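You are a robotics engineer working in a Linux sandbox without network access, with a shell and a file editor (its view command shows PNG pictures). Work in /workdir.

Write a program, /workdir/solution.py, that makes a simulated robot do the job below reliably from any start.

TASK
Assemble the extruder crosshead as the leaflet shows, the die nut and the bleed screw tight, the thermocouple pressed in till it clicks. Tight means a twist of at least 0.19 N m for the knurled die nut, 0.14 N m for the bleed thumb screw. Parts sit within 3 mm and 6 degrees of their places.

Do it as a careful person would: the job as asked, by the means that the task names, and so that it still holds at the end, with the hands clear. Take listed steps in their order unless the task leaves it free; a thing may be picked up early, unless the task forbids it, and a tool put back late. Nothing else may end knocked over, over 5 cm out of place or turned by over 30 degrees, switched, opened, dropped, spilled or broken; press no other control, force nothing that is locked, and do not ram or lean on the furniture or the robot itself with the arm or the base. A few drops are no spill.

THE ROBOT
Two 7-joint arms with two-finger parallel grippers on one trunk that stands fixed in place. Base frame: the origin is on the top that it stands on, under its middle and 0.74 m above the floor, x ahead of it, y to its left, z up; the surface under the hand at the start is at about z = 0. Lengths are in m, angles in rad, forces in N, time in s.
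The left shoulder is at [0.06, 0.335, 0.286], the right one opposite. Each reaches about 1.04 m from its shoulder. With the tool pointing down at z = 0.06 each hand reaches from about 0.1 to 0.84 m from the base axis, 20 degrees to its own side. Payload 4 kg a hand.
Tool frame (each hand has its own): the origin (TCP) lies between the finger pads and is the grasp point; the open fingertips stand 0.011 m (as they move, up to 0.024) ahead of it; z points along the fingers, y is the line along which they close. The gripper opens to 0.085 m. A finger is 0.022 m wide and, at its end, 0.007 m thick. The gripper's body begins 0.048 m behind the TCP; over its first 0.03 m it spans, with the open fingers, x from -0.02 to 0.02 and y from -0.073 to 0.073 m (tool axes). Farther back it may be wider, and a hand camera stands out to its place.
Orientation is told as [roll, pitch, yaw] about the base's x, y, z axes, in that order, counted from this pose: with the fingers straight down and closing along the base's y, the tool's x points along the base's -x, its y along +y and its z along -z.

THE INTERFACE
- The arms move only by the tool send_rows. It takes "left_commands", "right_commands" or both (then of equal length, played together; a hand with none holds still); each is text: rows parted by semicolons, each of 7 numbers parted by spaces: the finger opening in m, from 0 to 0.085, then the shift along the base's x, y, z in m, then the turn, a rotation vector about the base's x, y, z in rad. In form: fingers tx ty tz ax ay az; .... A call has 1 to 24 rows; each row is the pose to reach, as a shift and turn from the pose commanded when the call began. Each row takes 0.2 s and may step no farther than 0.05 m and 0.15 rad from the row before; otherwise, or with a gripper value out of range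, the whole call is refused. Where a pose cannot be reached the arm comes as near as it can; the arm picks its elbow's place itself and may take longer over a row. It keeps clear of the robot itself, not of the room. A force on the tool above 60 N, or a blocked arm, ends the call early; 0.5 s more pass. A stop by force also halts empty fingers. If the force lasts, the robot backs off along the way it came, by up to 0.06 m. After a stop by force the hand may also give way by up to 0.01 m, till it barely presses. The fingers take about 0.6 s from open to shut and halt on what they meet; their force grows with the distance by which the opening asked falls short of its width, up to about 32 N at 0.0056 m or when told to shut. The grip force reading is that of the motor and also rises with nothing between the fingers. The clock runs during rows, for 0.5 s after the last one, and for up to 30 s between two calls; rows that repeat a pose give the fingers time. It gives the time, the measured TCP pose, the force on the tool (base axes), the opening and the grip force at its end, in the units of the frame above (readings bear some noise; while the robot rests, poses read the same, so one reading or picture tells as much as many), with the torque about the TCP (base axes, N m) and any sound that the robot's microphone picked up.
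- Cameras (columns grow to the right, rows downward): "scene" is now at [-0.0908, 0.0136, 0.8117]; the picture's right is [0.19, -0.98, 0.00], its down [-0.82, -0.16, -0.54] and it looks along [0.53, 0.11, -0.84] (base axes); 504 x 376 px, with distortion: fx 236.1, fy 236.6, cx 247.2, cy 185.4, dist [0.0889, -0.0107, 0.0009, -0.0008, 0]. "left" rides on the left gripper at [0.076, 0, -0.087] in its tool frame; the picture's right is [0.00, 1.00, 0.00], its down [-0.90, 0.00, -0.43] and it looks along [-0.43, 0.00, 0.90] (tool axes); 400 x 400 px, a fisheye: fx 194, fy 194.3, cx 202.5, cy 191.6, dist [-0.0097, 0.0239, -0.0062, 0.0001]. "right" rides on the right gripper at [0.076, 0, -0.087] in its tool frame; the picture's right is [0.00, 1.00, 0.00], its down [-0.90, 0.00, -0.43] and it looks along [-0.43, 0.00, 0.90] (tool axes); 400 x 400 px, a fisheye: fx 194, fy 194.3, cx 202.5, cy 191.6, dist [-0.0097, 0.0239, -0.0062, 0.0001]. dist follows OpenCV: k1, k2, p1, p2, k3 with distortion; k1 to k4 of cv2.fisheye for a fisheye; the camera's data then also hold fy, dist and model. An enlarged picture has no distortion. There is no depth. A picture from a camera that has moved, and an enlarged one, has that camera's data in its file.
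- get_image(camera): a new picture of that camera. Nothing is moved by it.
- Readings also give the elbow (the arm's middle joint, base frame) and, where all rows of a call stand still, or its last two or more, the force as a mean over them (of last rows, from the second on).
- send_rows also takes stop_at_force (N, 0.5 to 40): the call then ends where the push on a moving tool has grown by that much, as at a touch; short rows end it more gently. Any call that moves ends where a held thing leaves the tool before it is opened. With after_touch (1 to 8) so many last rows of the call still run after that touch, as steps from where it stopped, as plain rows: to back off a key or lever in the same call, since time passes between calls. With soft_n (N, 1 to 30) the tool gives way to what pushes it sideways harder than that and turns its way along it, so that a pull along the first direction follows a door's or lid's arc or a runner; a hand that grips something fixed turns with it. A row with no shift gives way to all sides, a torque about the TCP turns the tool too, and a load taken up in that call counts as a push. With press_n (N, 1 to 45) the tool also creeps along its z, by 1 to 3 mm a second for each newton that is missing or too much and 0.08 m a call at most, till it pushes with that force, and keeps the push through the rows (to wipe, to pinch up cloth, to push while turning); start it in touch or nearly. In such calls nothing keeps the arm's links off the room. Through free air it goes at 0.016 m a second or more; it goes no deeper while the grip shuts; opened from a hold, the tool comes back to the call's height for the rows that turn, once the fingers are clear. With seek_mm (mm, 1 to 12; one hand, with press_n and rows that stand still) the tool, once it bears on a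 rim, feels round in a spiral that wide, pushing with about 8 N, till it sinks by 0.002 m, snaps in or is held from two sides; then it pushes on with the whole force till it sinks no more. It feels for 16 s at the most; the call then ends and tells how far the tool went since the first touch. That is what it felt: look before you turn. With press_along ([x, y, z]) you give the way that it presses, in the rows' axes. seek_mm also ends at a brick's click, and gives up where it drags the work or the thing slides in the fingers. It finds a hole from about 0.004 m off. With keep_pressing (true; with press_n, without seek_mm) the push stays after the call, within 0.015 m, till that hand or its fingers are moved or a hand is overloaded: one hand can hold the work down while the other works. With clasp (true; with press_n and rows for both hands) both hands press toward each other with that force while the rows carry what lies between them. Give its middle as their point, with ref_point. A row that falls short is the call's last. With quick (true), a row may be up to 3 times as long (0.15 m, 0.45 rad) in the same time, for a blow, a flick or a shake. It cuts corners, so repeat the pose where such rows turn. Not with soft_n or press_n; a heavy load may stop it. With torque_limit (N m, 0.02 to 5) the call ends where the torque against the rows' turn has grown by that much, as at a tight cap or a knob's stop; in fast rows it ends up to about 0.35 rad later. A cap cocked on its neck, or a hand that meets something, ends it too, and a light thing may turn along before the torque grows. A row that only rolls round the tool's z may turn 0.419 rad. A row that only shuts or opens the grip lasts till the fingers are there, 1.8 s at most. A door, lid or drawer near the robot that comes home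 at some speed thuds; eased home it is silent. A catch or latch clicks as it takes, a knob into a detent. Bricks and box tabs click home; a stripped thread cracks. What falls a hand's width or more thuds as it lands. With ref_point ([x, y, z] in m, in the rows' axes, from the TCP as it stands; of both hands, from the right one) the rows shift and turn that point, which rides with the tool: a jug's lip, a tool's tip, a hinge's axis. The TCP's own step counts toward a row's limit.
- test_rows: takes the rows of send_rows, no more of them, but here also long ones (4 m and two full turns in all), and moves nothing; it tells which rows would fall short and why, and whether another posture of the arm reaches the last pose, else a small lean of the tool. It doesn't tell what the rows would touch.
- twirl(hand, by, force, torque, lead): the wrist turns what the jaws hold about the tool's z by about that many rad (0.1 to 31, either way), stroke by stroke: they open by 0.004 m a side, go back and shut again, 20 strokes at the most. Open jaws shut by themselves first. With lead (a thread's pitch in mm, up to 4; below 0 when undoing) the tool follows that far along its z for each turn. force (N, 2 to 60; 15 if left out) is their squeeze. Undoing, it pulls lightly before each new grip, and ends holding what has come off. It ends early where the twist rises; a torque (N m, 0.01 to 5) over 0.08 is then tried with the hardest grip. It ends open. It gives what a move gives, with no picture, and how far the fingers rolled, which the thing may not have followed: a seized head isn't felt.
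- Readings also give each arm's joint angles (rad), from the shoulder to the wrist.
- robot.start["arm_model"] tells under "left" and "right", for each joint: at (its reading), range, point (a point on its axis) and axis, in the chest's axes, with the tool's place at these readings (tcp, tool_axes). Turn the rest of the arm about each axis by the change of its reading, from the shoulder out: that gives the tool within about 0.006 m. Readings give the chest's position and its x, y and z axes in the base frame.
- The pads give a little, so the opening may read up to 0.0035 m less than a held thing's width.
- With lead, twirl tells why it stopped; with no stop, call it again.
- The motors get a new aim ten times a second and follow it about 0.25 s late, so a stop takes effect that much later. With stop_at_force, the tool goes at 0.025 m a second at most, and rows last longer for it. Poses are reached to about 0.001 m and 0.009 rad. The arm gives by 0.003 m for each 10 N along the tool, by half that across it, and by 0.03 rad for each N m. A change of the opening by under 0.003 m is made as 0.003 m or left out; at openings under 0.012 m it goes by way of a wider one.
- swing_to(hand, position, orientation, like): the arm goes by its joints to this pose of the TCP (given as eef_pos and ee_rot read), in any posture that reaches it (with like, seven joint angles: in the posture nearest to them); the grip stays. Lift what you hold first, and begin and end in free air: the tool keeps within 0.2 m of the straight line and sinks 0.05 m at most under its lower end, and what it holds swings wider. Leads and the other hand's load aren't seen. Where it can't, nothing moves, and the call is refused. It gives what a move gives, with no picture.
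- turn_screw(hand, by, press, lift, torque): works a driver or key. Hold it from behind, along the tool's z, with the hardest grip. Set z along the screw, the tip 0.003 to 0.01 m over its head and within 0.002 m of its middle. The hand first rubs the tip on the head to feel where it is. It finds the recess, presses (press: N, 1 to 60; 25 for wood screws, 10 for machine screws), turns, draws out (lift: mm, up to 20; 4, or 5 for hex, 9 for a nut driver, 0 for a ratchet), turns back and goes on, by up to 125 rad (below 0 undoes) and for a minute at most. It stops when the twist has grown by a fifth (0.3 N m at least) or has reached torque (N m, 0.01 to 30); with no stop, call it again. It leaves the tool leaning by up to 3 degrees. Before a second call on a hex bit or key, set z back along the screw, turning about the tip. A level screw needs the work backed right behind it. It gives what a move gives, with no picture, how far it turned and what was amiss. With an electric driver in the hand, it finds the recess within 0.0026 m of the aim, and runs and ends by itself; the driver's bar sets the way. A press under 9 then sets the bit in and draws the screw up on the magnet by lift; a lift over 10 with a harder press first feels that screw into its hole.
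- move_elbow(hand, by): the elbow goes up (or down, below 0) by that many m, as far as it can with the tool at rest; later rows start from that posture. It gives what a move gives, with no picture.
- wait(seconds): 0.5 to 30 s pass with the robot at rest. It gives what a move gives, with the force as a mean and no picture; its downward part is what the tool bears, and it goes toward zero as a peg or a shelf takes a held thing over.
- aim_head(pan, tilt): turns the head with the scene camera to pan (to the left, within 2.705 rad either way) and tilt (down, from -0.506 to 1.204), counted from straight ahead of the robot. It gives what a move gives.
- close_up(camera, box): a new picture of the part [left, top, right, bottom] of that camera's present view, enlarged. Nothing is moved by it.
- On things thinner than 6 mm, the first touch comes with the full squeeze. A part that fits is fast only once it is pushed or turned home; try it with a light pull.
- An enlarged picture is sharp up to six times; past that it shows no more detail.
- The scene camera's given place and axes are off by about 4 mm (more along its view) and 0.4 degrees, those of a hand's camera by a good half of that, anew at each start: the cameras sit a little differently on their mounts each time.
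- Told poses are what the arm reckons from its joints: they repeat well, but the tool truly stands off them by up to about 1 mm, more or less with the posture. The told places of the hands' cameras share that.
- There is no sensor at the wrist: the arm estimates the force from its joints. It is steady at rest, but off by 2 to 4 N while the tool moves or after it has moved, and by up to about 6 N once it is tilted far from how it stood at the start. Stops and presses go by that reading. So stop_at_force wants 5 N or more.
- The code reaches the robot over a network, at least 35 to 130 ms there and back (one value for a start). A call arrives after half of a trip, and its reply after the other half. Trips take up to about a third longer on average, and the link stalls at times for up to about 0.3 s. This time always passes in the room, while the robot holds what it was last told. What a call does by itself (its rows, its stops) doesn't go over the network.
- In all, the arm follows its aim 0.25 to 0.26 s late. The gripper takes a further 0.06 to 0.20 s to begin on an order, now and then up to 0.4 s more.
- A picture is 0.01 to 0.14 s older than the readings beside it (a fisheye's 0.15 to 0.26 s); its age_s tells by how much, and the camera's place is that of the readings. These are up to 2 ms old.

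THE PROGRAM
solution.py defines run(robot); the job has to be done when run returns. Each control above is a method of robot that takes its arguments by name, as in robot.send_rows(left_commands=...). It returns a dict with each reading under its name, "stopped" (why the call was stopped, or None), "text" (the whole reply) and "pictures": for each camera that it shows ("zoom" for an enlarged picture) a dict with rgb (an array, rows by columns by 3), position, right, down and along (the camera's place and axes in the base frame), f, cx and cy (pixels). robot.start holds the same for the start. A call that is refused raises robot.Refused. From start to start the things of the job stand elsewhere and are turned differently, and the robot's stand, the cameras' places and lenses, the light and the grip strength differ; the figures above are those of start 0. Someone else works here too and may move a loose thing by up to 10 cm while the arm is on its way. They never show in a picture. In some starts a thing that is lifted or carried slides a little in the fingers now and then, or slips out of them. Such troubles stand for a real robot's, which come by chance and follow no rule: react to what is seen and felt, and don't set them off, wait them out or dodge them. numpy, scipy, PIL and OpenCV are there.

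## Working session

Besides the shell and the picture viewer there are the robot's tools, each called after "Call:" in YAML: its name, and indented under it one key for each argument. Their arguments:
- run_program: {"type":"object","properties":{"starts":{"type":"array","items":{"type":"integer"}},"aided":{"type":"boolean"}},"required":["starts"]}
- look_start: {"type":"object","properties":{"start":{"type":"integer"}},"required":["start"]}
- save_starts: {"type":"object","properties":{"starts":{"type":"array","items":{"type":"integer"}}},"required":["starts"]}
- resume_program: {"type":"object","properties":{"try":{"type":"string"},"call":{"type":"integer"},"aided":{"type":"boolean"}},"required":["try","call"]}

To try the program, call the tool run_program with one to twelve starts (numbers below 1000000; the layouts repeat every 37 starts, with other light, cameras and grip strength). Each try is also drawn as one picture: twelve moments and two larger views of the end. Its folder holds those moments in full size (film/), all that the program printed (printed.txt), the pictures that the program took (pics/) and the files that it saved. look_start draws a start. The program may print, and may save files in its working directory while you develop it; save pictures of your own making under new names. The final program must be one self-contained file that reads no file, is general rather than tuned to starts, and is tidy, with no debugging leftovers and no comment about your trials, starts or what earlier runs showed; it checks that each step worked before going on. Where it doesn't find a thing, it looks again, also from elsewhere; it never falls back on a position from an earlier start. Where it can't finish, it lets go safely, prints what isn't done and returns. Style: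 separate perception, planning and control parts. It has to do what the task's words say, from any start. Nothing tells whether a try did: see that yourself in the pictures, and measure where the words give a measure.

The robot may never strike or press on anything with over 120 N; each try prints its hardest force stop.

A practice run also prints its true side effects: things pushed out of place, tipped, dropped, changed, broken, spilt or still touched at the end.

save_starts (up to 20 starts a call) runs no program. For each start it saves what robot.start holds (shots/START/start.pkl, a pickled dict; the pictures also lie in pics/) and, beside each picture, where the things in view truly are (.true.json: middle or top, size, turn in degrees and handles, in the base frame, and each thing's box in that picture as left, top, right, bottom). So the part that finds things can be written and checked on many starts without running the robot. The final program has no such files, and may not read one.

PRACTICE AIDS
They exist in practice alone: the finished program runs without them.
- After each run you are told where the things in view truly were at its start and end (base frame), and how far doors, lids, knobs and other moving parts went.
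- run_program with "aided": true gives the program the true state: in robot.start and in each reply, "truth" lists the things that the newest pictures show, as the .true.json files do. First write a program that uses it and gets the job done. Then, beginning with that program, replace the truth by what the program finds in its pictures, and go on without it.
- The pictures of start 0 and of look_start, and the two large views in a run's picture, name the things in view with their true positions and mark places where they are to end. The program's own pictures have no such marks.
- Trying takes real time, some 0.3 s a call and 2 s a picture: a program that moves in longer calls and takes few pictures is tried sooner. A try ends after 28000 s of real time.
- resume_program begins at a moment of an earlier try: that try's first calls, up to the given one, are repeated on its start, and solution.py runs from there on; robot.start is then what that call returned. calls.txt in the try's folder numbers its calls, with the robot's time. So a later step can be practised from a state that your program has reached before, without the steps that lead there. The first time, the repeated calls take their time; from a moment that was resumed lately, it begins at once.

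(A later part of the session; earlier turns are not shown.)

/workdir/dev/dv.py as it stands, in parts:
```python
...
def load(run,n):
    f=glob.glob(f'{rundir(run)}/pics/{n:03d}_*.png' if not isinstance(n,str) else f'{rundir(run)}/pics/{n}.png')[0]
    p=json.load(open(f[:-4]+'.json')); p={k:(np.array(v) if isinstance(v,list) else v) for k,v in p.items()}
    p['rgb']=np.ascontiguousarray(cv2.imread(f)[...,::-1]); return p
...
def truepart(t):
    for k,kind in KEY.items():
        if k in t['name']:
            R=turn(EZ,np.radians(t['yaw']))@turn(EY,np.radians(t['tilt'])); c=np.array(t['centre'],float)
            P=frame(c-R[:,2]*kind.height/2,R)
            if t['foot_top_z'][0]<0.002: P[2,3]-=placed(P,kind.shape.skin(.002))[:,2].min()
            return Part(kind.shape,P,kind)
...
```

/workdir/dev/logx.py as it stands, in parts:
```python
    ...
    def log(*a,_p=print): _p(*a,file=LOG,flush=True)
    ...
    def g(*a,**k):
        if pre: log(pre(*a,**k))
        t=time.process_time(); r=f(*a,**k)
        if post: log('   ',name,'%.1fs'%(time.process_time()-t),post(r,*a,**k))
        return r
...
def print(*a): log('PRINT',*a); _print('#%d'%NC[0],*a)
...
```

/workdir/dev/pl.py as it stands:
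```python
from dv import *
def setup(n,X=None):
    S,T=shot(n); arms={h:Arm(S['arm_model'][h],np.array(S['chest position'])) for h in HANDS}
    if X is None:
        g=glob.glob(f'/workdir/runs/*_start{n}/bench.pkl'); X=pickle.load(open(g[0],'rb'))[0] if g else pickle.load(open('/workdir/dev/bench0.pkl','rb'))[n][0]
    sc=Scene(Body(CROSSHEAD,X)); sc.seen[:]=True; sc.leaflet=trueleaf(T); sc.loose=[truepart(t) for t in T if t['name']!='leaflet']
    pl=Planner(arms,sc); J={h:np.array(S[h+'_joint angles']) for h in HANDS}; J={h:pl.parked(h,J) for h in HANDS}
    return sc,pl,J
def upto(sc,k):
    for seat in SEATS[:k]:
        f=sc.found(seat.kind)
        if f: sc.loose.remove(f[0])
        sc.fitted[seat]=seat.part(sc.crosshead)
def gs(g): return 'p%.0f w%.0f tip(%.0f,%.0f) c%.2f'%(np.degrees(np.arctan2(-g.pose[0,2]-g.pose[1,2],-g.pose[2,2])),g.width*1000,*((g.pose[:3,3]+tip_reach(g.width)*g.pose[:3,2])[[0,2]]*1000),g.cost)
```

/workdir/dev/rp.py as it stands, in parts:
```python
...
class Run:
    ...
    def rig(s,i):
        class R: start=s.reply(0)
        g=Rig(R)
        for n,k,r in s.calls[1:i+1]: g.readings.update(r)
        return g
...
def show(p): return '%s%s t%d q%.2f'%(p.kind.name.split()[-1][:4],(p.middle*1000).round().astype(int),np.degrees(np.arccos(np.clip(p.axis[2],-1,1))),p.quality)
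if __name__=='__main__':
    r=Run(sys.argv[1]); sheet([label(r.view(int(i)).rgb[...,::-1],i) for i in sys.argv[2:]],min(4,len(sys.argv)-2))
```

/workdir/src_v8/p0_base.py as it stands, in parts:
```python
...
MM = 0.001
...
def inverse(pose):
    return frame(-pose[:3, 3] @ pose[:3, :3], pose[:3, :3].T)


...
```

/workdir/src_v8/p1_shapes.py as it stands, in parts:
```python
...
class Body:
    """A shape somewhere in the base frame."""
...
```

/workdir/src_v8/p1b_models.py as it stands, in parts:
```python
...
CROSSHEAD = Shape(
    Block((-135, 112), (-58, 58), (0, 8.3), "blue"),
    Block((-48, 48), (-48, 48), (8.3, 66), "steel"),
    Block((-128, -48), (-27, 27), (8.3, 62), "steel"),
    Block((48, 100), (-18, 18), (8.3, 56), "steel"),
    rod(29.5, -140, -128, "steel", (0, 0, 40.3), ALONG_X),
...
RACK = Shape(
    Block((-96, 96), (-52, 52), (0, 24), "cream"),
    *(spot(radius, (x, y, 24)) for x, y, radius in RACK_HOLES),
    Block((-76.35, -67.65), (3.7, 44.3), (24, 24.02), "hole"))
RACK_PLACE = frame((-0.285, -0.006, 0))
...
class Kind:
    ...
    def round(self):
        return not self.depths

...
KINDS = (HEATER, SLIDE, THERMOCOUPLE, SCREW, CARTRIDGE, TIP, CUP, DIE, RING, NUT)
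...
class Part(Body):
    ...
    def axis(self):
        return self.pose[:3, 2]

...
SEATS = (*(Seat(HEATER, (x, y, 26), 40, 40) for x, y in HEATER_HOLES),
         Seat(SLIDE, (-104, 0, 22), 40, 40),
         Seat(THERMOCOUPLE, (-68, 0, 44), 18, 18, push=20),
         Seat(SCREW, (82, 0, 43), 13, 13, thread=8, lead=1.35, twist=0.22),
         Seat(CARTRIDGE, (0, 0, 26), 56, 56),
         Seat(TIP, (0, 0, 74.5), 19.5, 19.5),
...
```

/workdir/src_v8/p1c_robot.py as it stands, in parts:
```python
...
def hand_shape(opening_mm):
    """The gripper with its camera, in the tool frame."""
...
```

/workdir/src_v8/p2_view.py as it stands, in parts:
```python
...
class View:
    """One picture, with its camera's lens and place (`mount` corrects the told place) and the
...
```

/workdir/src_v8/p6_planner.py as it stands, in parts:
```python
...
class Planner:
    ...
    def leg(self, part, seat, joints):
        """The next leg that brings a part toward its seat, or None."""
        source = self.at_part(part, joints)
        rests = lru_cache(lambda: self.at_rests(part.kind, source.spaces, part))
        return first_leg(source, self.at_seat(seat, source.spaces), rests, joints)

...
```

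View /workdir/pics/m.png

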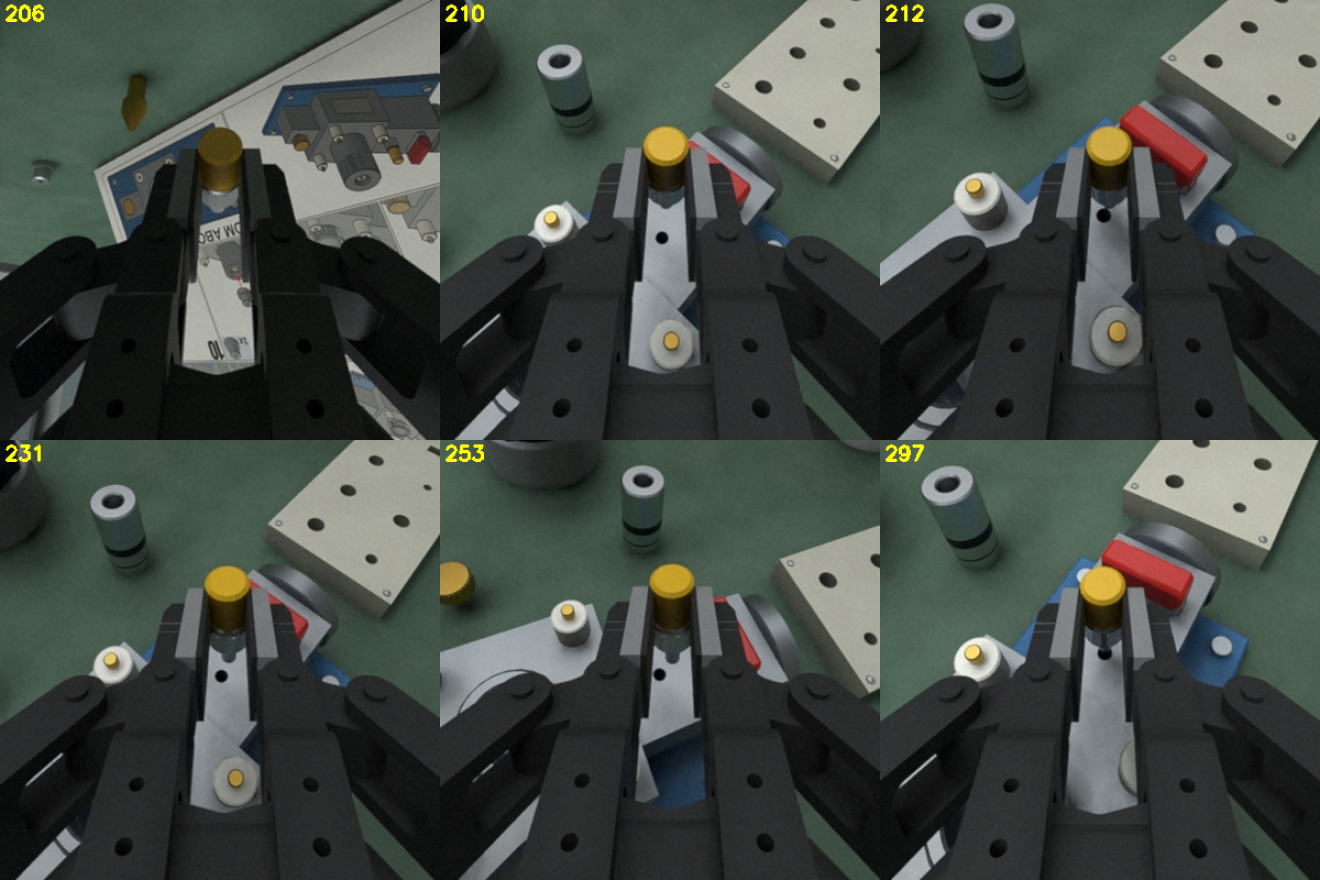

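```bash
cd /workdir; cat > dev/t106.py <<'E'
import glob,re
for f in sorted(glob.glob('/workdir/runs/01[68]_start*/log.txt')):
    L=[l for l in open(f) if not l.startswith('      |')]; leg=''; out=[]; hit=False
    def flush():
        if hit: print(f.split('/')[3],leg[:75],'\n     ',' '.join(out)[:400])
    for i,l in enumerate(L):
        if l.startswith('    leg') or l.startswith('    clearing'):
            flush(); leg=l.strip(); out=[]; hit=False
        m=re.match(r'\s+measure_held \S+ \[(.*)\]/\[(.*)\] sup (\S+)',l)
        if m:
            rx=float(m.group(2).split()[0]); hit|=abs(rx)>1.9; out.append('%s:%.1f(%s)'%(L[i-1].split()[0],rx,m.group(3)))
        m=re.match(r'\s+lower \S+ (.*) aside (\S+) \[(.*)\]',l)
        if m: out.append('LOW%s'%m.group(3).split()[-1])
    flush()
E
python3 dev/t106.py; cat dev/logx.py | head -90
```

```text
016_start17 leg 0.4s ther[454 301   8] t92 q2.10 left pitch 60 w14 lvl 37 lean 33 cost  
      #172:-0.4(0.68) #181:0.4(0.83) #191:-2.4(0.79)
016_start17 leg 0.2s ther[451 290   8] t92 q1.00 left pitch 60 w14 lvl 37 lean 33 cost  
      #270:2.6(0.73) #280:-0.3(0.80) #282:-0.0(0.86) LOW1.2
016_start17 leg 3.2s scre[147 -33  15] t0 q2.36 left pitch 0 w26 lvl 18 lean 0 cost 2.0 
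      #310:-3.0(0.83) #314:0.1(0.84) #316:0.4(0.85) LOW13.6 #321:-0.4(0.79) #323:0.1(0.79) LOW8.6
016_start22 leg 0.3s ther[392 241   8] t92 q0.85 right pitch 60 w14 lvl 37 lean 33 cost 
      #188:0.5(0.68) #192:2.2(0.89) #194:-0.1(0.91) LOW0.9
016_start24 leg 1.4s heat[166 302  33] t0 q1.87 right pitch 15 w17 lvl 46 lean 15 cost  
      #120:-2.7(0.83) #124:2.0(0.95) #126:-0.0(0.96) LOW0.6
016_start27 leg 0.3s heat[392 -10   8] t87 q2.29 right pitch 60 w17 lvl 54 lean 27 cost 
      #128:3.7(0.71) #132:0.6(0.90) #134:0.2(0.89) LOW0.5
018_start116 leg 0.5s ther[341 304   8] t92 q2.20 right pitch 60 w14 lvl 37 lean 33 cost 
      #150:2.9(0.68) #154:-0.1(0.86) #156:0.1(0.89) LOW0.8
018_start39 leg 0.4s ther[389  49   8] t92 q1.00 right pitch 60 w14 lvl 37 lean 33 cost 
      #206:3.0(0.76) #210:2.9(0.76) #212:0.2(0.81) LOW17.8 #217:-0.6(0.80) #219:-0.0(0.75) LOW18. #224:-0.3(0.71) #226:0.1(0.79) LOW17.8 #231:2.8(0.62) #233:0.6(0.68) LOW17.8 #239:0.0(0.58) #241:0.4(0.60) LOW17.7 #246:0.4(0.57) #248:0.2(0.65) LOW18. #253:3.1(0.60) #255:0.0(0.61) LOW18.5 #260:-0.2(0.66) #262:0.2(0.64) LOW18.4 #267:0.0(0.60) #269:0.2(0.63) LOW18.3 #276:-0.6(0.63)
018_start39 leg 0.2s scre[133 -89  15] t0 q2.39 left pitch 0 w26 lvl 18 lean 0 cost 1.7 
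      #322:0.1(0.87) #325:-0.6(0.81) #327:3.1(0.89) LOW8.3
018_start39 leg 0.2s tip[410 -44  20] t0 q2.39 left pitch 0 w16 lvl 23 lean 0 cost 2.0  
      #430:-3.5(0.94) #433:0.0(0.89) #435:-0.1(0.90) LOW0.3
018_start41 leg 2.4s ther[ 809 -115    8] t92 q2.16 right pitch 120 w16 lvl 31 lean 27  
      #147:3.1(0.78) #152:-1.1(0.83)
018_start41 leg 0.2s scre[501 153  15] t0 q2.24 right pitch 0 w26 lvl 18 lean 0 cost 1. 
      #198:2.7(0.81) #201:-0.2(0.75) #203:-0.1(0.75) LOW7.9
018_start43 leg 0.4s ther[320  20   8] t92 q1.00 left pitch 60 w14 lvl 40 lean 33 cost  
      #205:2.8(0.86)
018_start44 leg 2.8s ther[815 232   8] t92 q2.14 left pitch 120 w16 lvl 31 lean 27 cost 
      #146:3.0(0.91) #151:-2.9(0.76)
018_start55 leg 0.7s scre[225 349  22] t0 q2.06 right pitch 15 w26 lvl 25 lean 15 cost  
      #230:3.5(0.69) #234:0.1(0.66) #236:0.1(0.68) LOW12.4 #241:3.4(0.71) #243:0.5(0.71) LOW12.5 #248:2.9(0.69) #250:0.0(0.77) LOW12.6 #256:-0.4(0.82) #258:-0.1(0.78) LOW13.3 #263:0.6(0.70) #265:0.3(0.74) LOW12.9 #270:0.1(0.67) #272:3.1(0.73) LOW13.5 #277:0.6(0.84) #281:0.6(0.91) #283:2.8(0.89) LOW8.6
018_start66 leg 0.9s ring[371 -90  18] t90 q1.00 left pitch 60 w36 lvl 11 lean 30 cost  
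      #577:-0.0(0.95) #583:-0.1(0.80) #585:0.2(0.89) LOW10.7 #590:3.1(0.69) #592:-0.4(0.75) LOW10.3 #597:-0.6(0.78) #599:-0.2(0.82) LOW12.2 #604:0.5(0.67) #606:0.6(0.89) #610:0.1(0.87) #612:-0.1(0.89) LOW10.6 #617:-0.9(0.82) #619:-0.1(0.78) LOW11.3 #624:0.2(0.73) #626:-0.0(0.79) LOW9.8 #631:0.1(0.72) #633:0.1(0.80) LOW7. #638:0.1(0.74) #640:0.1(0.79) LOW10.9 #648:-0.2(0.88)
018_start87 leg 0.6s heat[309  51   8] t87 q1.00 right pitch 60 w17 lvl 54 lean 27 cost 
      #153:-3.2(0.80) #157:0.1(0.88) #159:0.0(0.91) LOW0.1


# ---- dev logging
import time, pickle, traceback, resource
np.set_printoptions(precision=4,suppress=True,linewidth=200)
if 'REPLAY' not in globals():
    LOG=open('log.txt','w'); REC=open('replies.pkl','wb')
    def log(*a,_p=print): _p(*a,file=LOG,flush=True)
else: REC=None
_call=Rig.call; NC=[0]
def _slim(r):
    r=dict(r)
    if r.get('pictures'): r['pictures']={k:{a:b for a,b in p.items() if a!='rgb'} for k,p in r['pictures'].items()}
    return r
_init=Rig.__init__
def _init2(self,robot):
    if REC: pickle.dump(('start',{},_slim(robot.start)),REC); REC.flush()
    _init(self,robot)
Rig.__init__=_init2
def _logged(self,name,**k):
    h=k.get('hand') or ('left' if 'left_commands' in k else 'right' if 'right_commands' in k else None)
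    opts={a:b for a,b in k.items() if a not in('left_commands','right_commands','hand','position','orientation','like')}
    NC[0]+=1
    try: r=_call(self,name,**k)
    except Refusal as e:
        if REC: pickle.dump((name,k,str(e)),REC); REC.flush()
        NC[0]-=1; log('  #%d'%NC[0],name,h,'REFUSED',e,self.joints[h].round(2) if h else '',np.round(k.get('like',0),2)); raise
    if REC: pickle.dump((name,k,_slim(r)),REC); REC.flush()
    if h:
        extra=np.round(self.joints[h]-k['like'],2) if 'like' in k else self.joints[h].round(2)
        log('  #%d'%NC[0],'%.1f'%r['time_s'],name,h[0],opts or '',(self.tool(h)[:3,3]*1000).round(1),'w%.1f'%(self.width(h)*1000),'F',np.round(self.readings[h+'_wrist_force'],1),'q',extra)
        known=('time_s','left_','right_','chest','head','left j','right j')
        for l in r['text'].split('\n'):
            if l.strip() and not l.startswith(known): log('      |',l[:200])
    else: log('  #%d'%NC[0],name,opts)
    return r
Rig.call=_logged
def show(p): return '%s%s t%d q%.2f'%(p.kind.name.split()[-1][:4],(p.middle*1000).round().astype(int),np.degrees(np.arccos(np.clip(p.axis[2],-1,1))),p.quality)
_update=Scene.update
def _update2(self,view):
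    a=list(self.loose); t=time.process_time(); _update(self,view)
    log('    update %.1fs'%(time.process_time()-t),'-',[show(p) for p in a if p not in self.loose],'+',[show(p) for p in self.loose if p not in a])
Scene.update=_update2
_cal=calibrate
def calibrate(c,v):
    r=_cal(c,v); log('CAL',r[0].pose[:2,3],np.degrees(np.arctan2(r[0].pose[1,0],r[0].pose[0,0])).round(2),'was',c.pose[:2,3],{h:(len(v[h]),(m[:3,3]*1000).round(1),np.degrees(Rotation.from_matrix(m[:3,:3]).as_rotvec()).round(2)) for h,m in r[1].items()}); return r
_hm=head_mount
def head_mount(v,b):
    m=_hm(v,b); log('HEAD',(m[:3,3]*1000).round(1),np.degrees(Rotation.from_matrix(m[:3,:3]).as_rotvec()).round(2)); return m
def usage(): return 'cpu %.0fs mem %dMB'%(time.process_time(),resource.getrusage(resource.RUSAGE_SELF).ru_maxrss/1024)
def pd(a,b): d=inverse(a)@b; return '%s/%s'%((d[:3,3]*1000).round(1),np.degrees(Rotation.from_matrix(d[:3,:3]).as_rotvec()).round(1))
def wrap(owner,name,post=None,pre=None):
    f=globals()[name] if owner is None else getattr(owner,name)
    def g(*a,**k):
        if pre: log(pre(*a,**k))
        t=time.process_time(); r=f(*a,**k)
        if post: log('   ',name,'%.1fs'%(time.process_time()-t),post(r,*a,**k))
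        return r
    if owner is None: globals()[name]=g
    else: setattr(owner,name,g)
def gs(g): return 'pitch %.0f w%.0f lvl %.0f'%(np.degrees(np.arccos(np.clip(-g.pose[2,2],-1,1))),g.width*1000,(g.pose[2,3]+tip_reach(g.width)*g.pose[2,2])*1000)
def ls(l): return l and '%s %s lean %.0f cost %.1f to %s'%(l.hand,gs(l.grip),np.degrees(np.arccos(min(1,-l.pick.tool[2,2]))),l.cost,'seat' if l.target.enclosed else show(l.target.part))
wrap(None,'measure_held',lambda r,v,p,tool,w,s:'%s sup %.2f'%(pd(tool,r[0].pose@inverse(p.pose)@tool),r[1]))
wrap(None,'measure_crosshead',lambda r,v,c,s:pd(c.pose,r.pose))
wrap(None,'measure_seated',lambda r,v,p,s,h:'%s %s sup %.2f'%(p.kind.name,pd(p.pose,r[0].pose),r[1]))
wrap(Scene,'measure',lambda r,s,v,p:'%s %s sup %.2f'%(show(r[0]),pd(p.pose,r[0].pose),r[1]))
wrap(Planner,'leg',lambda r,s,p,seat,j:'%s %s'%(show(p),ls(r)))
wrap(Handler,'lower',lambda r,s,seat,stop,aside:'%s aside %s %s'%(seat.kind.name,'%.1f,%.1f'%tuple(aside[:2]*1000),None if r is None else ((s.rig.tool(s.hold.hand)-r)[:3,3]*1000).round(1)))
wrap(Planner,'clearing',lambda r,s,p,seat,j:r and '%s %s rough %s'%(show(r[0]),ls(r[1]),r[1].grip.rough))
wrap(Job,'complete',pre=lambda s,seat:'===== %s #%d %s'%(seat.kind.name,NC[0],usage()))
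_print=print
def print(*a): log('PRINT',*a); _print('#%d'%NC[0],*a)
_run=run
def run(robot):
    try: _run(robot)
    except Exception: log(traceback.format_exc()); _print(traceback.format_exc()[-200:])
    _print(usage())
def dump_state(job):
    sc,h=job.scene,job.handler.hold
    pickle.dump(dict(X=sc.crosshead.pose,L=sc.leaflet and sc.leaflet.pose,seen=sc.seen,mounts=job.rig.mounts,loose=[(KINDS.index(p.kind),p.pose,p.grain,p.quality,p.floor) for p in sc.loose],
        fitted=[(SEATS.index(s),p.pose) for s,p in sc.fitted.items()],hold=h and (h.hand,KINDS.index(h.kind),h.grip.pose,h.grip.width)),open('state_%d.pkl'%NC[0],'wb'))
JOB=[]; _ji=Job.__init__
def _ji2(s,*a): _ji(s,*a); JOB.append(s)
Job.__init__=_ji2
_cu=Rig.close_up
def _cu2(s,*a):
    v=_cu(s,*a)
    if REC and JOB: dump_state(JOB[0])
    return v
Rig.close_up=_cu2
```

```bash
cd /workdir/dev; export OMP_NUM_THREADS=1 OPENBLAS_NUM_THREADS=1; cat > mk3.py <<'E'
"""collects the held-part pictures of runs into chains"""
from rp import *
import re
out=[]
for d in sorted(glob.glob('/workdir/runs/01[68]_start*')):
    name=os.path.basename(d); r=Run(name); L=[l for l in open(d+'/log.txt') if not l.startswith('      |')]; ch=None
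    for i,l in enumerate(L):
        if l.startswith(('    leg','    clearing')): ch=None
        if l.startswith('    measure_held'):
            n=int(L[i-1].split()[0][1:]); st=pickle.load(open(f'{d}/state_{n}.pkl','rb')); hand,k,G,w=st['hold']; g=r.rig(n)
            pic=dict(r.calls[n][2]['pictures']['zoom']); tr=[t for t in r.calls[n][2].get('truth',[]) if t['name']!='leaflet']
            tool=g.tool(hand); p=Part(KINDS[k].shape,tool@inverse(G),KINDS[k])
            tr=[t for t in tr if truepart(t).kind is KINDS[k] and np.linalg.norm(np.array(t['centre'])-p.middle)<.025]
            if ch is None: ch=dict(name=name,steps=[]); out.append(ch)
            ch['steps'].append(dict(i=n,kind=k,grip=G,w=w,tool=tool,pic=pic,file=r.files[n,'zoom'],mount=st['mounts'][hand],X=st['X'],fitted=st['fitted'],true=tr[0] if tr else None))
pickle.dump(out,open('holds3.pkl','wb')); print(len(out),sum(len(c['steps']) for c in out))
E
python3 mk3.py; grep -n "def fixed" -A3 ../src/p4_scene.py; grep -n "def truepart" -A14 *.py | head -30; sed -n 60,168p ../src/p2_view.py
```

```text
331 1028
67:    def fixed(self):
68-        return [self.crosshead, self.rack, *self.fitted.values()]
69-
70-    def things(self, without=None):
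dv.py:76:def truepart(t):
dv.py-77-    for k,kind in KEY.items():
dv.py-78-        if k in t['name']:
dv.py-79-            R=turn(EZ,np.radians(t['yaw']))@turn(EY,np.radians(t['tilt'])); c=np.array(t['centre'],float)
dv.py-80-            P=frame(c-R[:,2]*kind.height/2,R)
dv.py-81-            if t['foot_top_z'][0]<0.002: P[2,3]-=placed(P,kind.shape.skin(.002))[:,2].min()
dv.py-82-            return Part(kind.shape,P,kind)
dv.py-83-def trueleaf(T):
dv.py-84-    L=[t for t in T if t['name']=='leaflet'][0]; return Body(LEAFLET,frame([*L['centre'][:2],0],turn(EZ,np.radians(L['yaw']))))
        pixels = np.stack(np.meshgrid(*(np.arange(2, size - 2, step) for size in self.size)), -1)
        return unit(np.dstack([(pixels - self.centre) / self.focal, np.ones(pixels.shape[:2])]) @ self.pose[:3, :3].T)


def sample(image, pixels):
    """Values of an image at a two-dimensional array of pixel places."""
    return cv2.remap(image, pixels.astype(np.float32), None, cv2.INTER_LINEAR, borderMode=cv2.BORDER_REPLICATE)


class Outline:
    """The edges of a body that one view can see, and the picture's contrast across them."""

    def __init__(self, view, body, screens, reach):
        grain = view.pixel_size(body.pose[:3, 3])
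        points, directions = body.shape.edges(local(body.pose, view.eye), max(4 * grain, 0.8 * MM))
        self.reach = max(2.5, reach / grain)
        world = placed(body.pose, points)
        keep = np.flatnonzero(view.shows(view.project(world), 4))
        for screen in (body, *view.robot, *screens):
            keep = keep[~screen.hides(world[keep], view.eye)]
        self.view, self.body, self.points, self.grain = view, body, points[keep], grain
        self.pixels = view.project(world[keep])
        along = unit(view.project(placed(body.pose, self.points + 1e-4 * directions[keep])) - self.pixels)
        self.normals = along[:, ::-1] * (1, -1)
        self.steps = np.arange(-np.ceil(self.reach) - 2, np.ceil(self.reach) + 2.1, 0.5)
        self.contrast = np.zeros((len(keep), len(self.steps)))
        if len(keep):
            across = self.pixels[:, None] + self.steps[:, None] * self.normals[:, None]
            colours = np.sqrt(sum(sample(view.smooth, across + k * along[:, None]) for k in (-1.5, 0, 1.5)) / 3 + 8)
            self.contrast[:, 1:-1] = np.linalg.norm(colours[:, 2:] - colours[:, :-2], axis=2)

    def matches(self):
        """For each point, the offset in pixels to the likeliest edge, and a weight for it."""
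        before, here, after = self.contrast[:, :-2], self.contrast[:, 1:-1], self.contrast[:, 2:]
        steps, rows = self.steps[1:-1], np.arange(len(here))
        peak = (here >= before) & (here > after) & (np.abs(steps) <= self.reach)
        strength = peak * here ** 2 / (here ** 2 + 0.35 ** 2)
        best = (strength * np.exp(-(steps / self.reach) ** 2)).argmax(1)
        a, b, c = before[rows, best], here[rows, best], after[rows, best]
        return steps[best] + 0.25 * (c - a) / np.maximum(2 * b - a - c, 1e-6), strength[rows, best]

    def agreement(self, poses, blur):
        """For each of many nearby poses of the body, how well its edges lie on those of the picture."""
        if not len(self.points):
            return np.zeros(len(poses))
        colours = np.sqrt(self.view.smooth + 8)
        gx, gy = (cv2.Sobel(colours, cv2.CV_32F, dx, 1 - dx) / 8 for dx in (1, 0))
        slopes = np.dstack([dot(gx, gx), 2 * dot(gx, gy), dot(gy, gy)])
        slopes = cv2.GaussianBlur(slopes / (slopes[..., :1] + slopes[..., 2:] + 0.3 ** 2), (0, 0), blur / self.grain)
        few = slice(None, None, len(self.points) // 300 + 1)
        nx, ny = self.normals[few].T
        found = sample(slopes, self.view.project(placed(poses, self.points[few])))
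        return dot(found, np.c_[nx * nx, nx * ny, ny * ny]).mean(1)

    def found(self):
        """Whether each point lies on an edge of the picture."""
        offsets, weights = self.matches()
        return (np.abs(offsets) < max(1.3, 0.3 * MM / self.grain)) & (weights > 0.2)


def evidence(view, body, screens):
    """How strongly a view's edges speak for a body: the more of them are found and the fewer missed."""
    found = Outline(view, body, screens, 0).found()
    return found.sum() ** 2 / max(len(found), 12)


def fit_edges(arrange, spread, screens=(), reaches=(2, 1.5, 1, 0.5, 0.3), start=0.0):
    """Least-squares fit of models to the edges in pictures, within `reaches` (mm) that narrow.

    `arrange(x)` gives a list of (view, camera pose, body) for the unknowns x, which are expected
    within `spread` of zero. Returns x and the share of the edges that were found."""
    spread = np.asarray(spread, float)
    x = np.zeros(len(spread)) + start

    def outlines(reach):
        for view, pose, _ in arrange(x):
            view.pose = pose
        return [Outline(view, body, screens, reach) for view, _, body in arrange(x)]

    def across(lines, x):
        return np.concatenate([((view.project(placed(body.pose, line.points), pose) - line.pixels)
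                                * line.normals).sum(1) for line, (view, pose, body) in zip(lines, arrange(x))])

    for reach in reaches:
        lines = outlines(reach * MM)
        offsets, weights = map(np.concatenate, zip(*(line.matches() for line in lines)))
        scale = np.concatenate([np.full(len(line.points), max(0.5, line.reach / 4)) for line in lines])
        slopes = np.stack([across(lines, x + 0.01 * step) for step in np.diag(spread)], 1) / 0.01
        change = np.zeros(len(x))
        for _ in range(6):
            trust = 0.1 * weights / (scale ** 2 + (offsets - slopes @ change) ** 2) / (
                1 + ((offsets - slopes @ change) / (3 * scale)) ** 2)
            weighed = slopes.T * trust
            change = np.linalg.solve(weighed @ slopes + np.eye(len(x)), weighed @ offsets - x / spread)
        x = x + change * spread
    found = np.concatenate([line.found() for line in outlines(0)])
    return x, found.sum() / max(len(found), 12)


def fit_body(view, body, screens, spread, reaches=(2, 1.5, 1, 0.5, 0.3), about=None):
    """A body moved onto its edges in one view, and the share of them that was found. The spread is
    that of its shift along and turn about the axes of `about`: by default upright at its middle."""
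    about = frame(body.middle) if about is None else about

    def arrange(x):
        return [(view, view.pose, body.moved(nudged(about, x) @ inverse(about) @ body.pose))]

    x, support = fit_edges(arrange, spread, screens, reaches)
    return arrange(x)[0][2], support
```

```bash
cd /workdir/dev; export OMP_NUM_THREADS=1 OPENBLAS_NUM_THREADS=1; cat > t107.py <<'E'
"""held-part benchmark: python3 t107.py VARIANT"""
from rp import *
H3=pickle.load(open('holds3.pkl','rb'))
def inputs(s,grip):
    K=KINDS[s['kind']]; tool=s['tool']; pic={**s['pic'],'rgb':np.ascontiguousarray(cv2.imread(s['file'])[...,::-1])}
    v=View(pic,s['mount'],[Body(hand_shape(round(s['w']/MM)),tool)]); X=Body(CROSSHEAD,s['X'])
    scr=[X,Body(RACK,s['X']@RACK_PLACE),*(Part(SEATS[k].kind.shape,P,SEATS[k].kind) for k,P in s['fitted'])]
    return v,Part(K.shape,tool@inverse(grip),K),tool,scr
def skew(p,tool): return np.degrees(np.arcsin(p.axis@tool[:3,1]))
def bench(f,only=None):
    res={}
    for c in H3:
        grip=c['steps'][0]['grip']
        if only and not only(c): continue
        for s in c['steps']:
            v,p,tool,scr=inputs(s,grip); q,sup=f(v,p,tool,s['w'],scr); grip=inverse(q.pose)@tool; t=s['true']
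            if t: res[c['name'],s['i']]=(KINDS[s['kind']].name.split()[-1][:4],((q.middle-t['centre'])@tool[:3,:3]*1000),np.degrees(np.arccos(np.clip(q.axis[2],-1,1)))-t['tilt'],skew(q,tool),sup,t['tilt'])
    return res
def report(res,verbose=True):
    bad=[(k,r) for k,r in res.items() if np.abs(r[1][:2]).max()>2.2 or abs(r[2])>3]
    print(len(res),'bad',len(bad),'rms',np.sqrt(np.mean([r[1]**2 for r in res.values()],0)).round(2),'tilt rms %.2f'%np.sqrt(np.mean([r[2]**2 for r in res.values()])))
    if verbose:
        for k,r in bad: print('  ',k[0],k[1],r[0],r[1].round(1),'dtilt %.1f skew %.1f sup %.2f true tilt %d'%r[2:])
if __name__=='__main__':
    res=bench(measure_held); pickle.dump(res,open('/tmp/held_%s.pkl'%sys.argv[1],'wb')); report(res)
E
time python3 t107.py A
```

```text
1028 bad 77 rms [1.04 0.69 1.61] tilt rms 1.74
   016_start20 130 heat [0.8 0.3 1.8] dtilt -5.6 skew 0.3 sup 0.64 true tilt 6
   016_start20 132 heat [1.1 0.1 1.9] dtilt -5.9 skew 0.1 sup 0.71 true tilt 6
   016_start20 164 slid [-2.2 -0.3 -5. ] dtilt 0.2 skew -0.1 sup 0.79 true tilt 0
   016_start20 408 tip [-2.4 -0.3  1.1] dtilt 0.1 skew 0.2 sup 0.85 true tilt 0
   016_start22 168 slid [ 2.3 -0.4 -4.9] dtilt 0.6 skew 0.3 sup 0.85 true tilt 0
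   016_start23 206 slid [ 5.1  0.1 -2.1] dtilt -0.2 skew -0.0 sup 0.80 true tilt 86
   016_start23 212 slid [ 4.3  0.  -3.3] dtilt 0.2 skew -0.1 sup 0.83 true tilt 0
   016_start27 382 cart [ 0.8  0.3 -0.4] dtilt -3.9 skew -0.2 sup 0.65 true tilt 4
   016_start30 429 die [-2.5 -0.2  2.5] dtilt -0.3 skew -0.1 sup 0.92 true tilt 180
   016_start30 455 die [-0.3  0.9  0.3] dtilt -4.8 skew -0.1 sup 0.69 true tilt 5
   016_start32 312 tip [0.5 0.8 0.3] dtilt 3.2 skew -0.2 sup 0.87 true tilt 84
   018_start37 181 ther [-2.6 -0.2  1.4] dtilt 3.3 skew -0.1 sup 0.73 true tilt 73
   018_start37 184 ther [-2.5  0.4  1.7] dtilt 3.1 skew -0.1 sup 0.84 true tilt 90
   018_start39 231 ther [ 0.5 -2.1  2.6] dtilt -5.6 skew 3.6 sup 0.62 true tilt 7
   018_start39 233 ther [ 1.3 -2.2  2. ] dtilt -6.3 skew 4.1 sup 0.68 true tilt 7
   018_start39 239 ther [ 1.  -2.8  3.3] dtilt -9.0 skew 4.1 sup 0.58 true tilt 9
   018_start39 241 ther [ 1.3 -2.4  3.5] dtilt -8.7 skew 4.5 sup 0.60 true tilt 9
   018_start39 246 ther [ 1.2 -2.   3. ] dtilt -8.6 skew 4.8 sup 0.57 true tilt 9
   018_start39 248 ther [ 1.1 -2.3  2.5] dtilt -9.6 skew 4.9 sup 0.65 true tilt 10
   018_start39 253 ther [ 1.6 -2.2  1.6] dtilt -8.4 skew 6.5 sup 0.60 true tilt 10
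   018_start39 255 ther [ 2.  -2.9  2.3] dtilt -9.8 skew 6.5 sup 0.61 true tilt 10
   018_start39 260 ther [ 1.4 -3.1  2.2] dtilt -9.8 skew 6.4 sup 0.66 true tilt 10
   018_start39 262 ther [ 1.4 -2.5  1.5] dtilt -9.6 skew 6.5 sup 0.64 true tilt 10
   018_start39 267 ther [ 1.6 -2.8  2.1] dtilt -9.9 skew 6.5 sup 0.60 true tilt 10
   018_start39 269 ther [ 1.2 -2.3  1.9] dtilt -9.5 skew 6.7 sup 0.63 true tilt 10
   018_start39 276 ther [ 0.6 -2.8  0.7] dtilt -4.2 skew 6.2 sup 0.63 true tilt 97
   018_start54 395 cup [-2.4  0.2  0.8] dtilt 0.4 skew -0.4 sup 0.76 true tilt 90
   018_start54 477 die [-2.4 -0.8  0.6] dtilt 0.1 skew 0.2 sup 0.92 true tilt 0
   018_start54 482 die [-2.7 -0.7  1.3] dtilt 1.1 skew -0.3 sup 0.92 true tilt 16
   018_start54 493 die [-2.6 -0.5  2.6] dtilt -3.9 skew -0.6 sup 0.73 true tilt 4
   018_start54 495 die [-2.8 -0.7  2.3] dtilt -2.5 skew -0.4 sup 0.85 true tilt 3
   018_start55 230 scre [-1.1  2.6 -0.1] dtilt -8.8 skew 3.4 sup 0.69 true tilt 19
   018_start55 234 scre [-1.3  2.8  0.2] dtilt -13.9 skew 3.4 sup 0.66 true tilt 14
   018_start55 236 scre [-1.1  2.4  0.1] dtilt -13.6 skew 3.6 sup 0.68 true tilt 14
   018_start55 241 scre [-1.9  1.4  0.1] dtilt -10.9 skew 6.8 sup 0.71 true tilt 14
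   018_start55 243 scre [-1.9  1.6  0.6] dtilt -10.0 skew 7.4 sup 0.71 true tilt 11
   018_start55 248 scre [-1.3  1.4  0.4] dtilt -7.3 skew 10.2 sup 0.69 true tilt 10
   018_start55 250 scre [-1.2  1.   0.5] dtilt -6.8 skew 10.2 sup 0.77 true tilt 7
   018_start55 256 scre [-1.4  0.6  0.1] dtilt -6.6 skew 9.8 sup 0.82 true tilt 7
   018_start55 258 scre [-1.4  1.2 -0.6] dtilt -7.8 skew 9.8 sup 0.78 true tilt 8
   018_start55 263 scre [-0.9  0.9  0. ] dtilt -8.3 skew 10.4 sup 0.70 true tilt 9
   018_start55 265 scre [-0.9  1.6 -0.2] dtilt -7.9 skew 10.6 sup 0.74 true tilt 8
   018_start55 270 scre [-1.8  1.4 -0.5] dtilt -9.9 skew 10.8 sup 0.67 true tilt 10
   018_start55 272 scre [-1.2  0.3 -0. ] dtilt -6.9 skew 13.8 sup 0.73 true tilt 10
   018_start55 281 scre [ 0.1  0.5 -0.7] dtilt -3.5 skew 14.9 sup 0.91 true tilt 4
   018_start66 141 slid [-4.3  0.6 -3.6] dtilt 0.3 skew -0.1 sup 0.84 true tilt 0
   018_start66 144 slid [-3.3 -0.  -4.3] dtilt 0.2 skew 0.2 sup 0.83 true tilt 0
   018_start66 146 slid [-3.7  0.1 -3.7] dtilt 0.1 skew -0.0 sup 0.83 true tilt 0
   018_start66 453 ring [-2.4 -0.6  0.9] dtilt 0.3 skew 0.0 sup 0.96 true tilt 0
   018_start66 460 ring [-2.5 -0.3  1.3] dtilt -0.8 skew -0.0 sup 0.94 true tilt 19
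   018_start66 464 ring [-2.4 -0.7  2. ] dtilt 0.1 skew -0.1 sup 0.96 true tilt 0
   018_start66 471 ring [-2.7 -0.1  1.6] dtilt -0.2 skew -0.4 sup 0.98 true tilt 15
   018_start66 475 ring [-2.9 -0.8  2.3] dtilt 0.0 skew -0.6 sup 0.96 true tilt 0
   018_start66 477 ring [-3.1 -0.8  2.3] dtilt 0.1 skew -0.5 sup 0.97 true tilt 0
   018_start66 482 ring [-5.  -1.4  2.7] dtilt -7.2 skew -0.8 sup 0.67 true tilt 8
   018_start66 484 ring [-4.9 -0.6  3. ] dtilt -6.8 skew -0.9 sup 0.67 true tilt 7
   018_start66 489 ring [-4.9 -1.4  2.6] dtilt -6.9 skew -0.8 sup 0.65 true tilt 7
   018_start66 491 ring [-5.2 -0.5  2.9] dtilt -7.4 skew -1.2 sup 0.68 true tilt 8
   018_start66 496 ring [-5.3 -0.7  3.1] dtilt -6.7 skew -1.2 sup 0.70 true tilt 7
   018_start66 498 ring [-5.  -0.9  3. ] dtilt -6.9 skew -1.0 sup 0.67 true tilt 7
   018_start66 503 ring [-4.5 -0.6  3.2] dtilt -6.8 skew -0.8 sup 0.67 true tilt 7
   018_start66 505 ring [-5.1 -0.7  3.4] dtilt -6.8 skew -0.8 sup 0.70 true tilt 7
   018_start66 513 ring [-4.3 -0.4  2.7] dtilt -7.5 skew -0.6 sup 0.62 true tilt 97
   018_start66 604 ring [-0.3 -0.3  2.2] dtilt -6.4 skew 1.1 sup 0.67 true tilt 7
   018_start66 606 ring [-2.6 -0.2  2.6] dtilt 0.4 skew 1.6 sup 0.89 true tilt 7
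   018_start66 610 ring [-2.6  0.6  3.1] dtilt -0.7 skew 1.6 sup 0.87 true tilt 1
   018_start66 612 ring [-3.1  0.7  2.7] dtilt 0.1 skew 1.6 sup 0.89 true tilt 0
   018_start66 617 ring [-2.5  0.3  2.9] dtilt -0.1 skew 0.8 sup 0.82 true tilt 1
   018_start66 619 ring [-3.2  0.4  3.5] dtilt -0.7 skew 0.7 sup 0.78 true tilt 1
   018_start66 624 ring [-2.8  0.1  3.6] dtilt -0.8 skew 0.8 sup 0.73 true tilt 1
   018_start66 626 ring [-2.6  0.5  3.1] dtilt -0.6 skew 0.8 sup 0.79 true tilt 1
   018_start66 631 ring [-2.6  0.6  2.7] dtilt -0.8 skew 0.9 sup 0.72 true tilt 1
   018_start66 633 ring [-2.3 -0.   3. ] dtilt -0.8 skew 1.0 sup 0.80 true tilt 1
   018_start66 638 ring [-2.3  0.2  3.6] dtilt -1.6 skew 1.0 sup 0.74 true tilt 2
   018_start66 640 ring [-2.8 -0.   3.4] dtilt -0.6 skew 1.1 sup 0.79 true tilt 1
   018_start87 178 slid [ 2.4  0.4 -5.6] dtilt 0.0 skew -0.3 sup 0.83 true tilt 0
   018_start87 180 slid [ 2.4  0.2 -5.4] dtilt 0.2 skew -0.4 sup 0.82 true tilt 0
real	3m5.903s
user	2m58.109s
sys	0m8.521s
```

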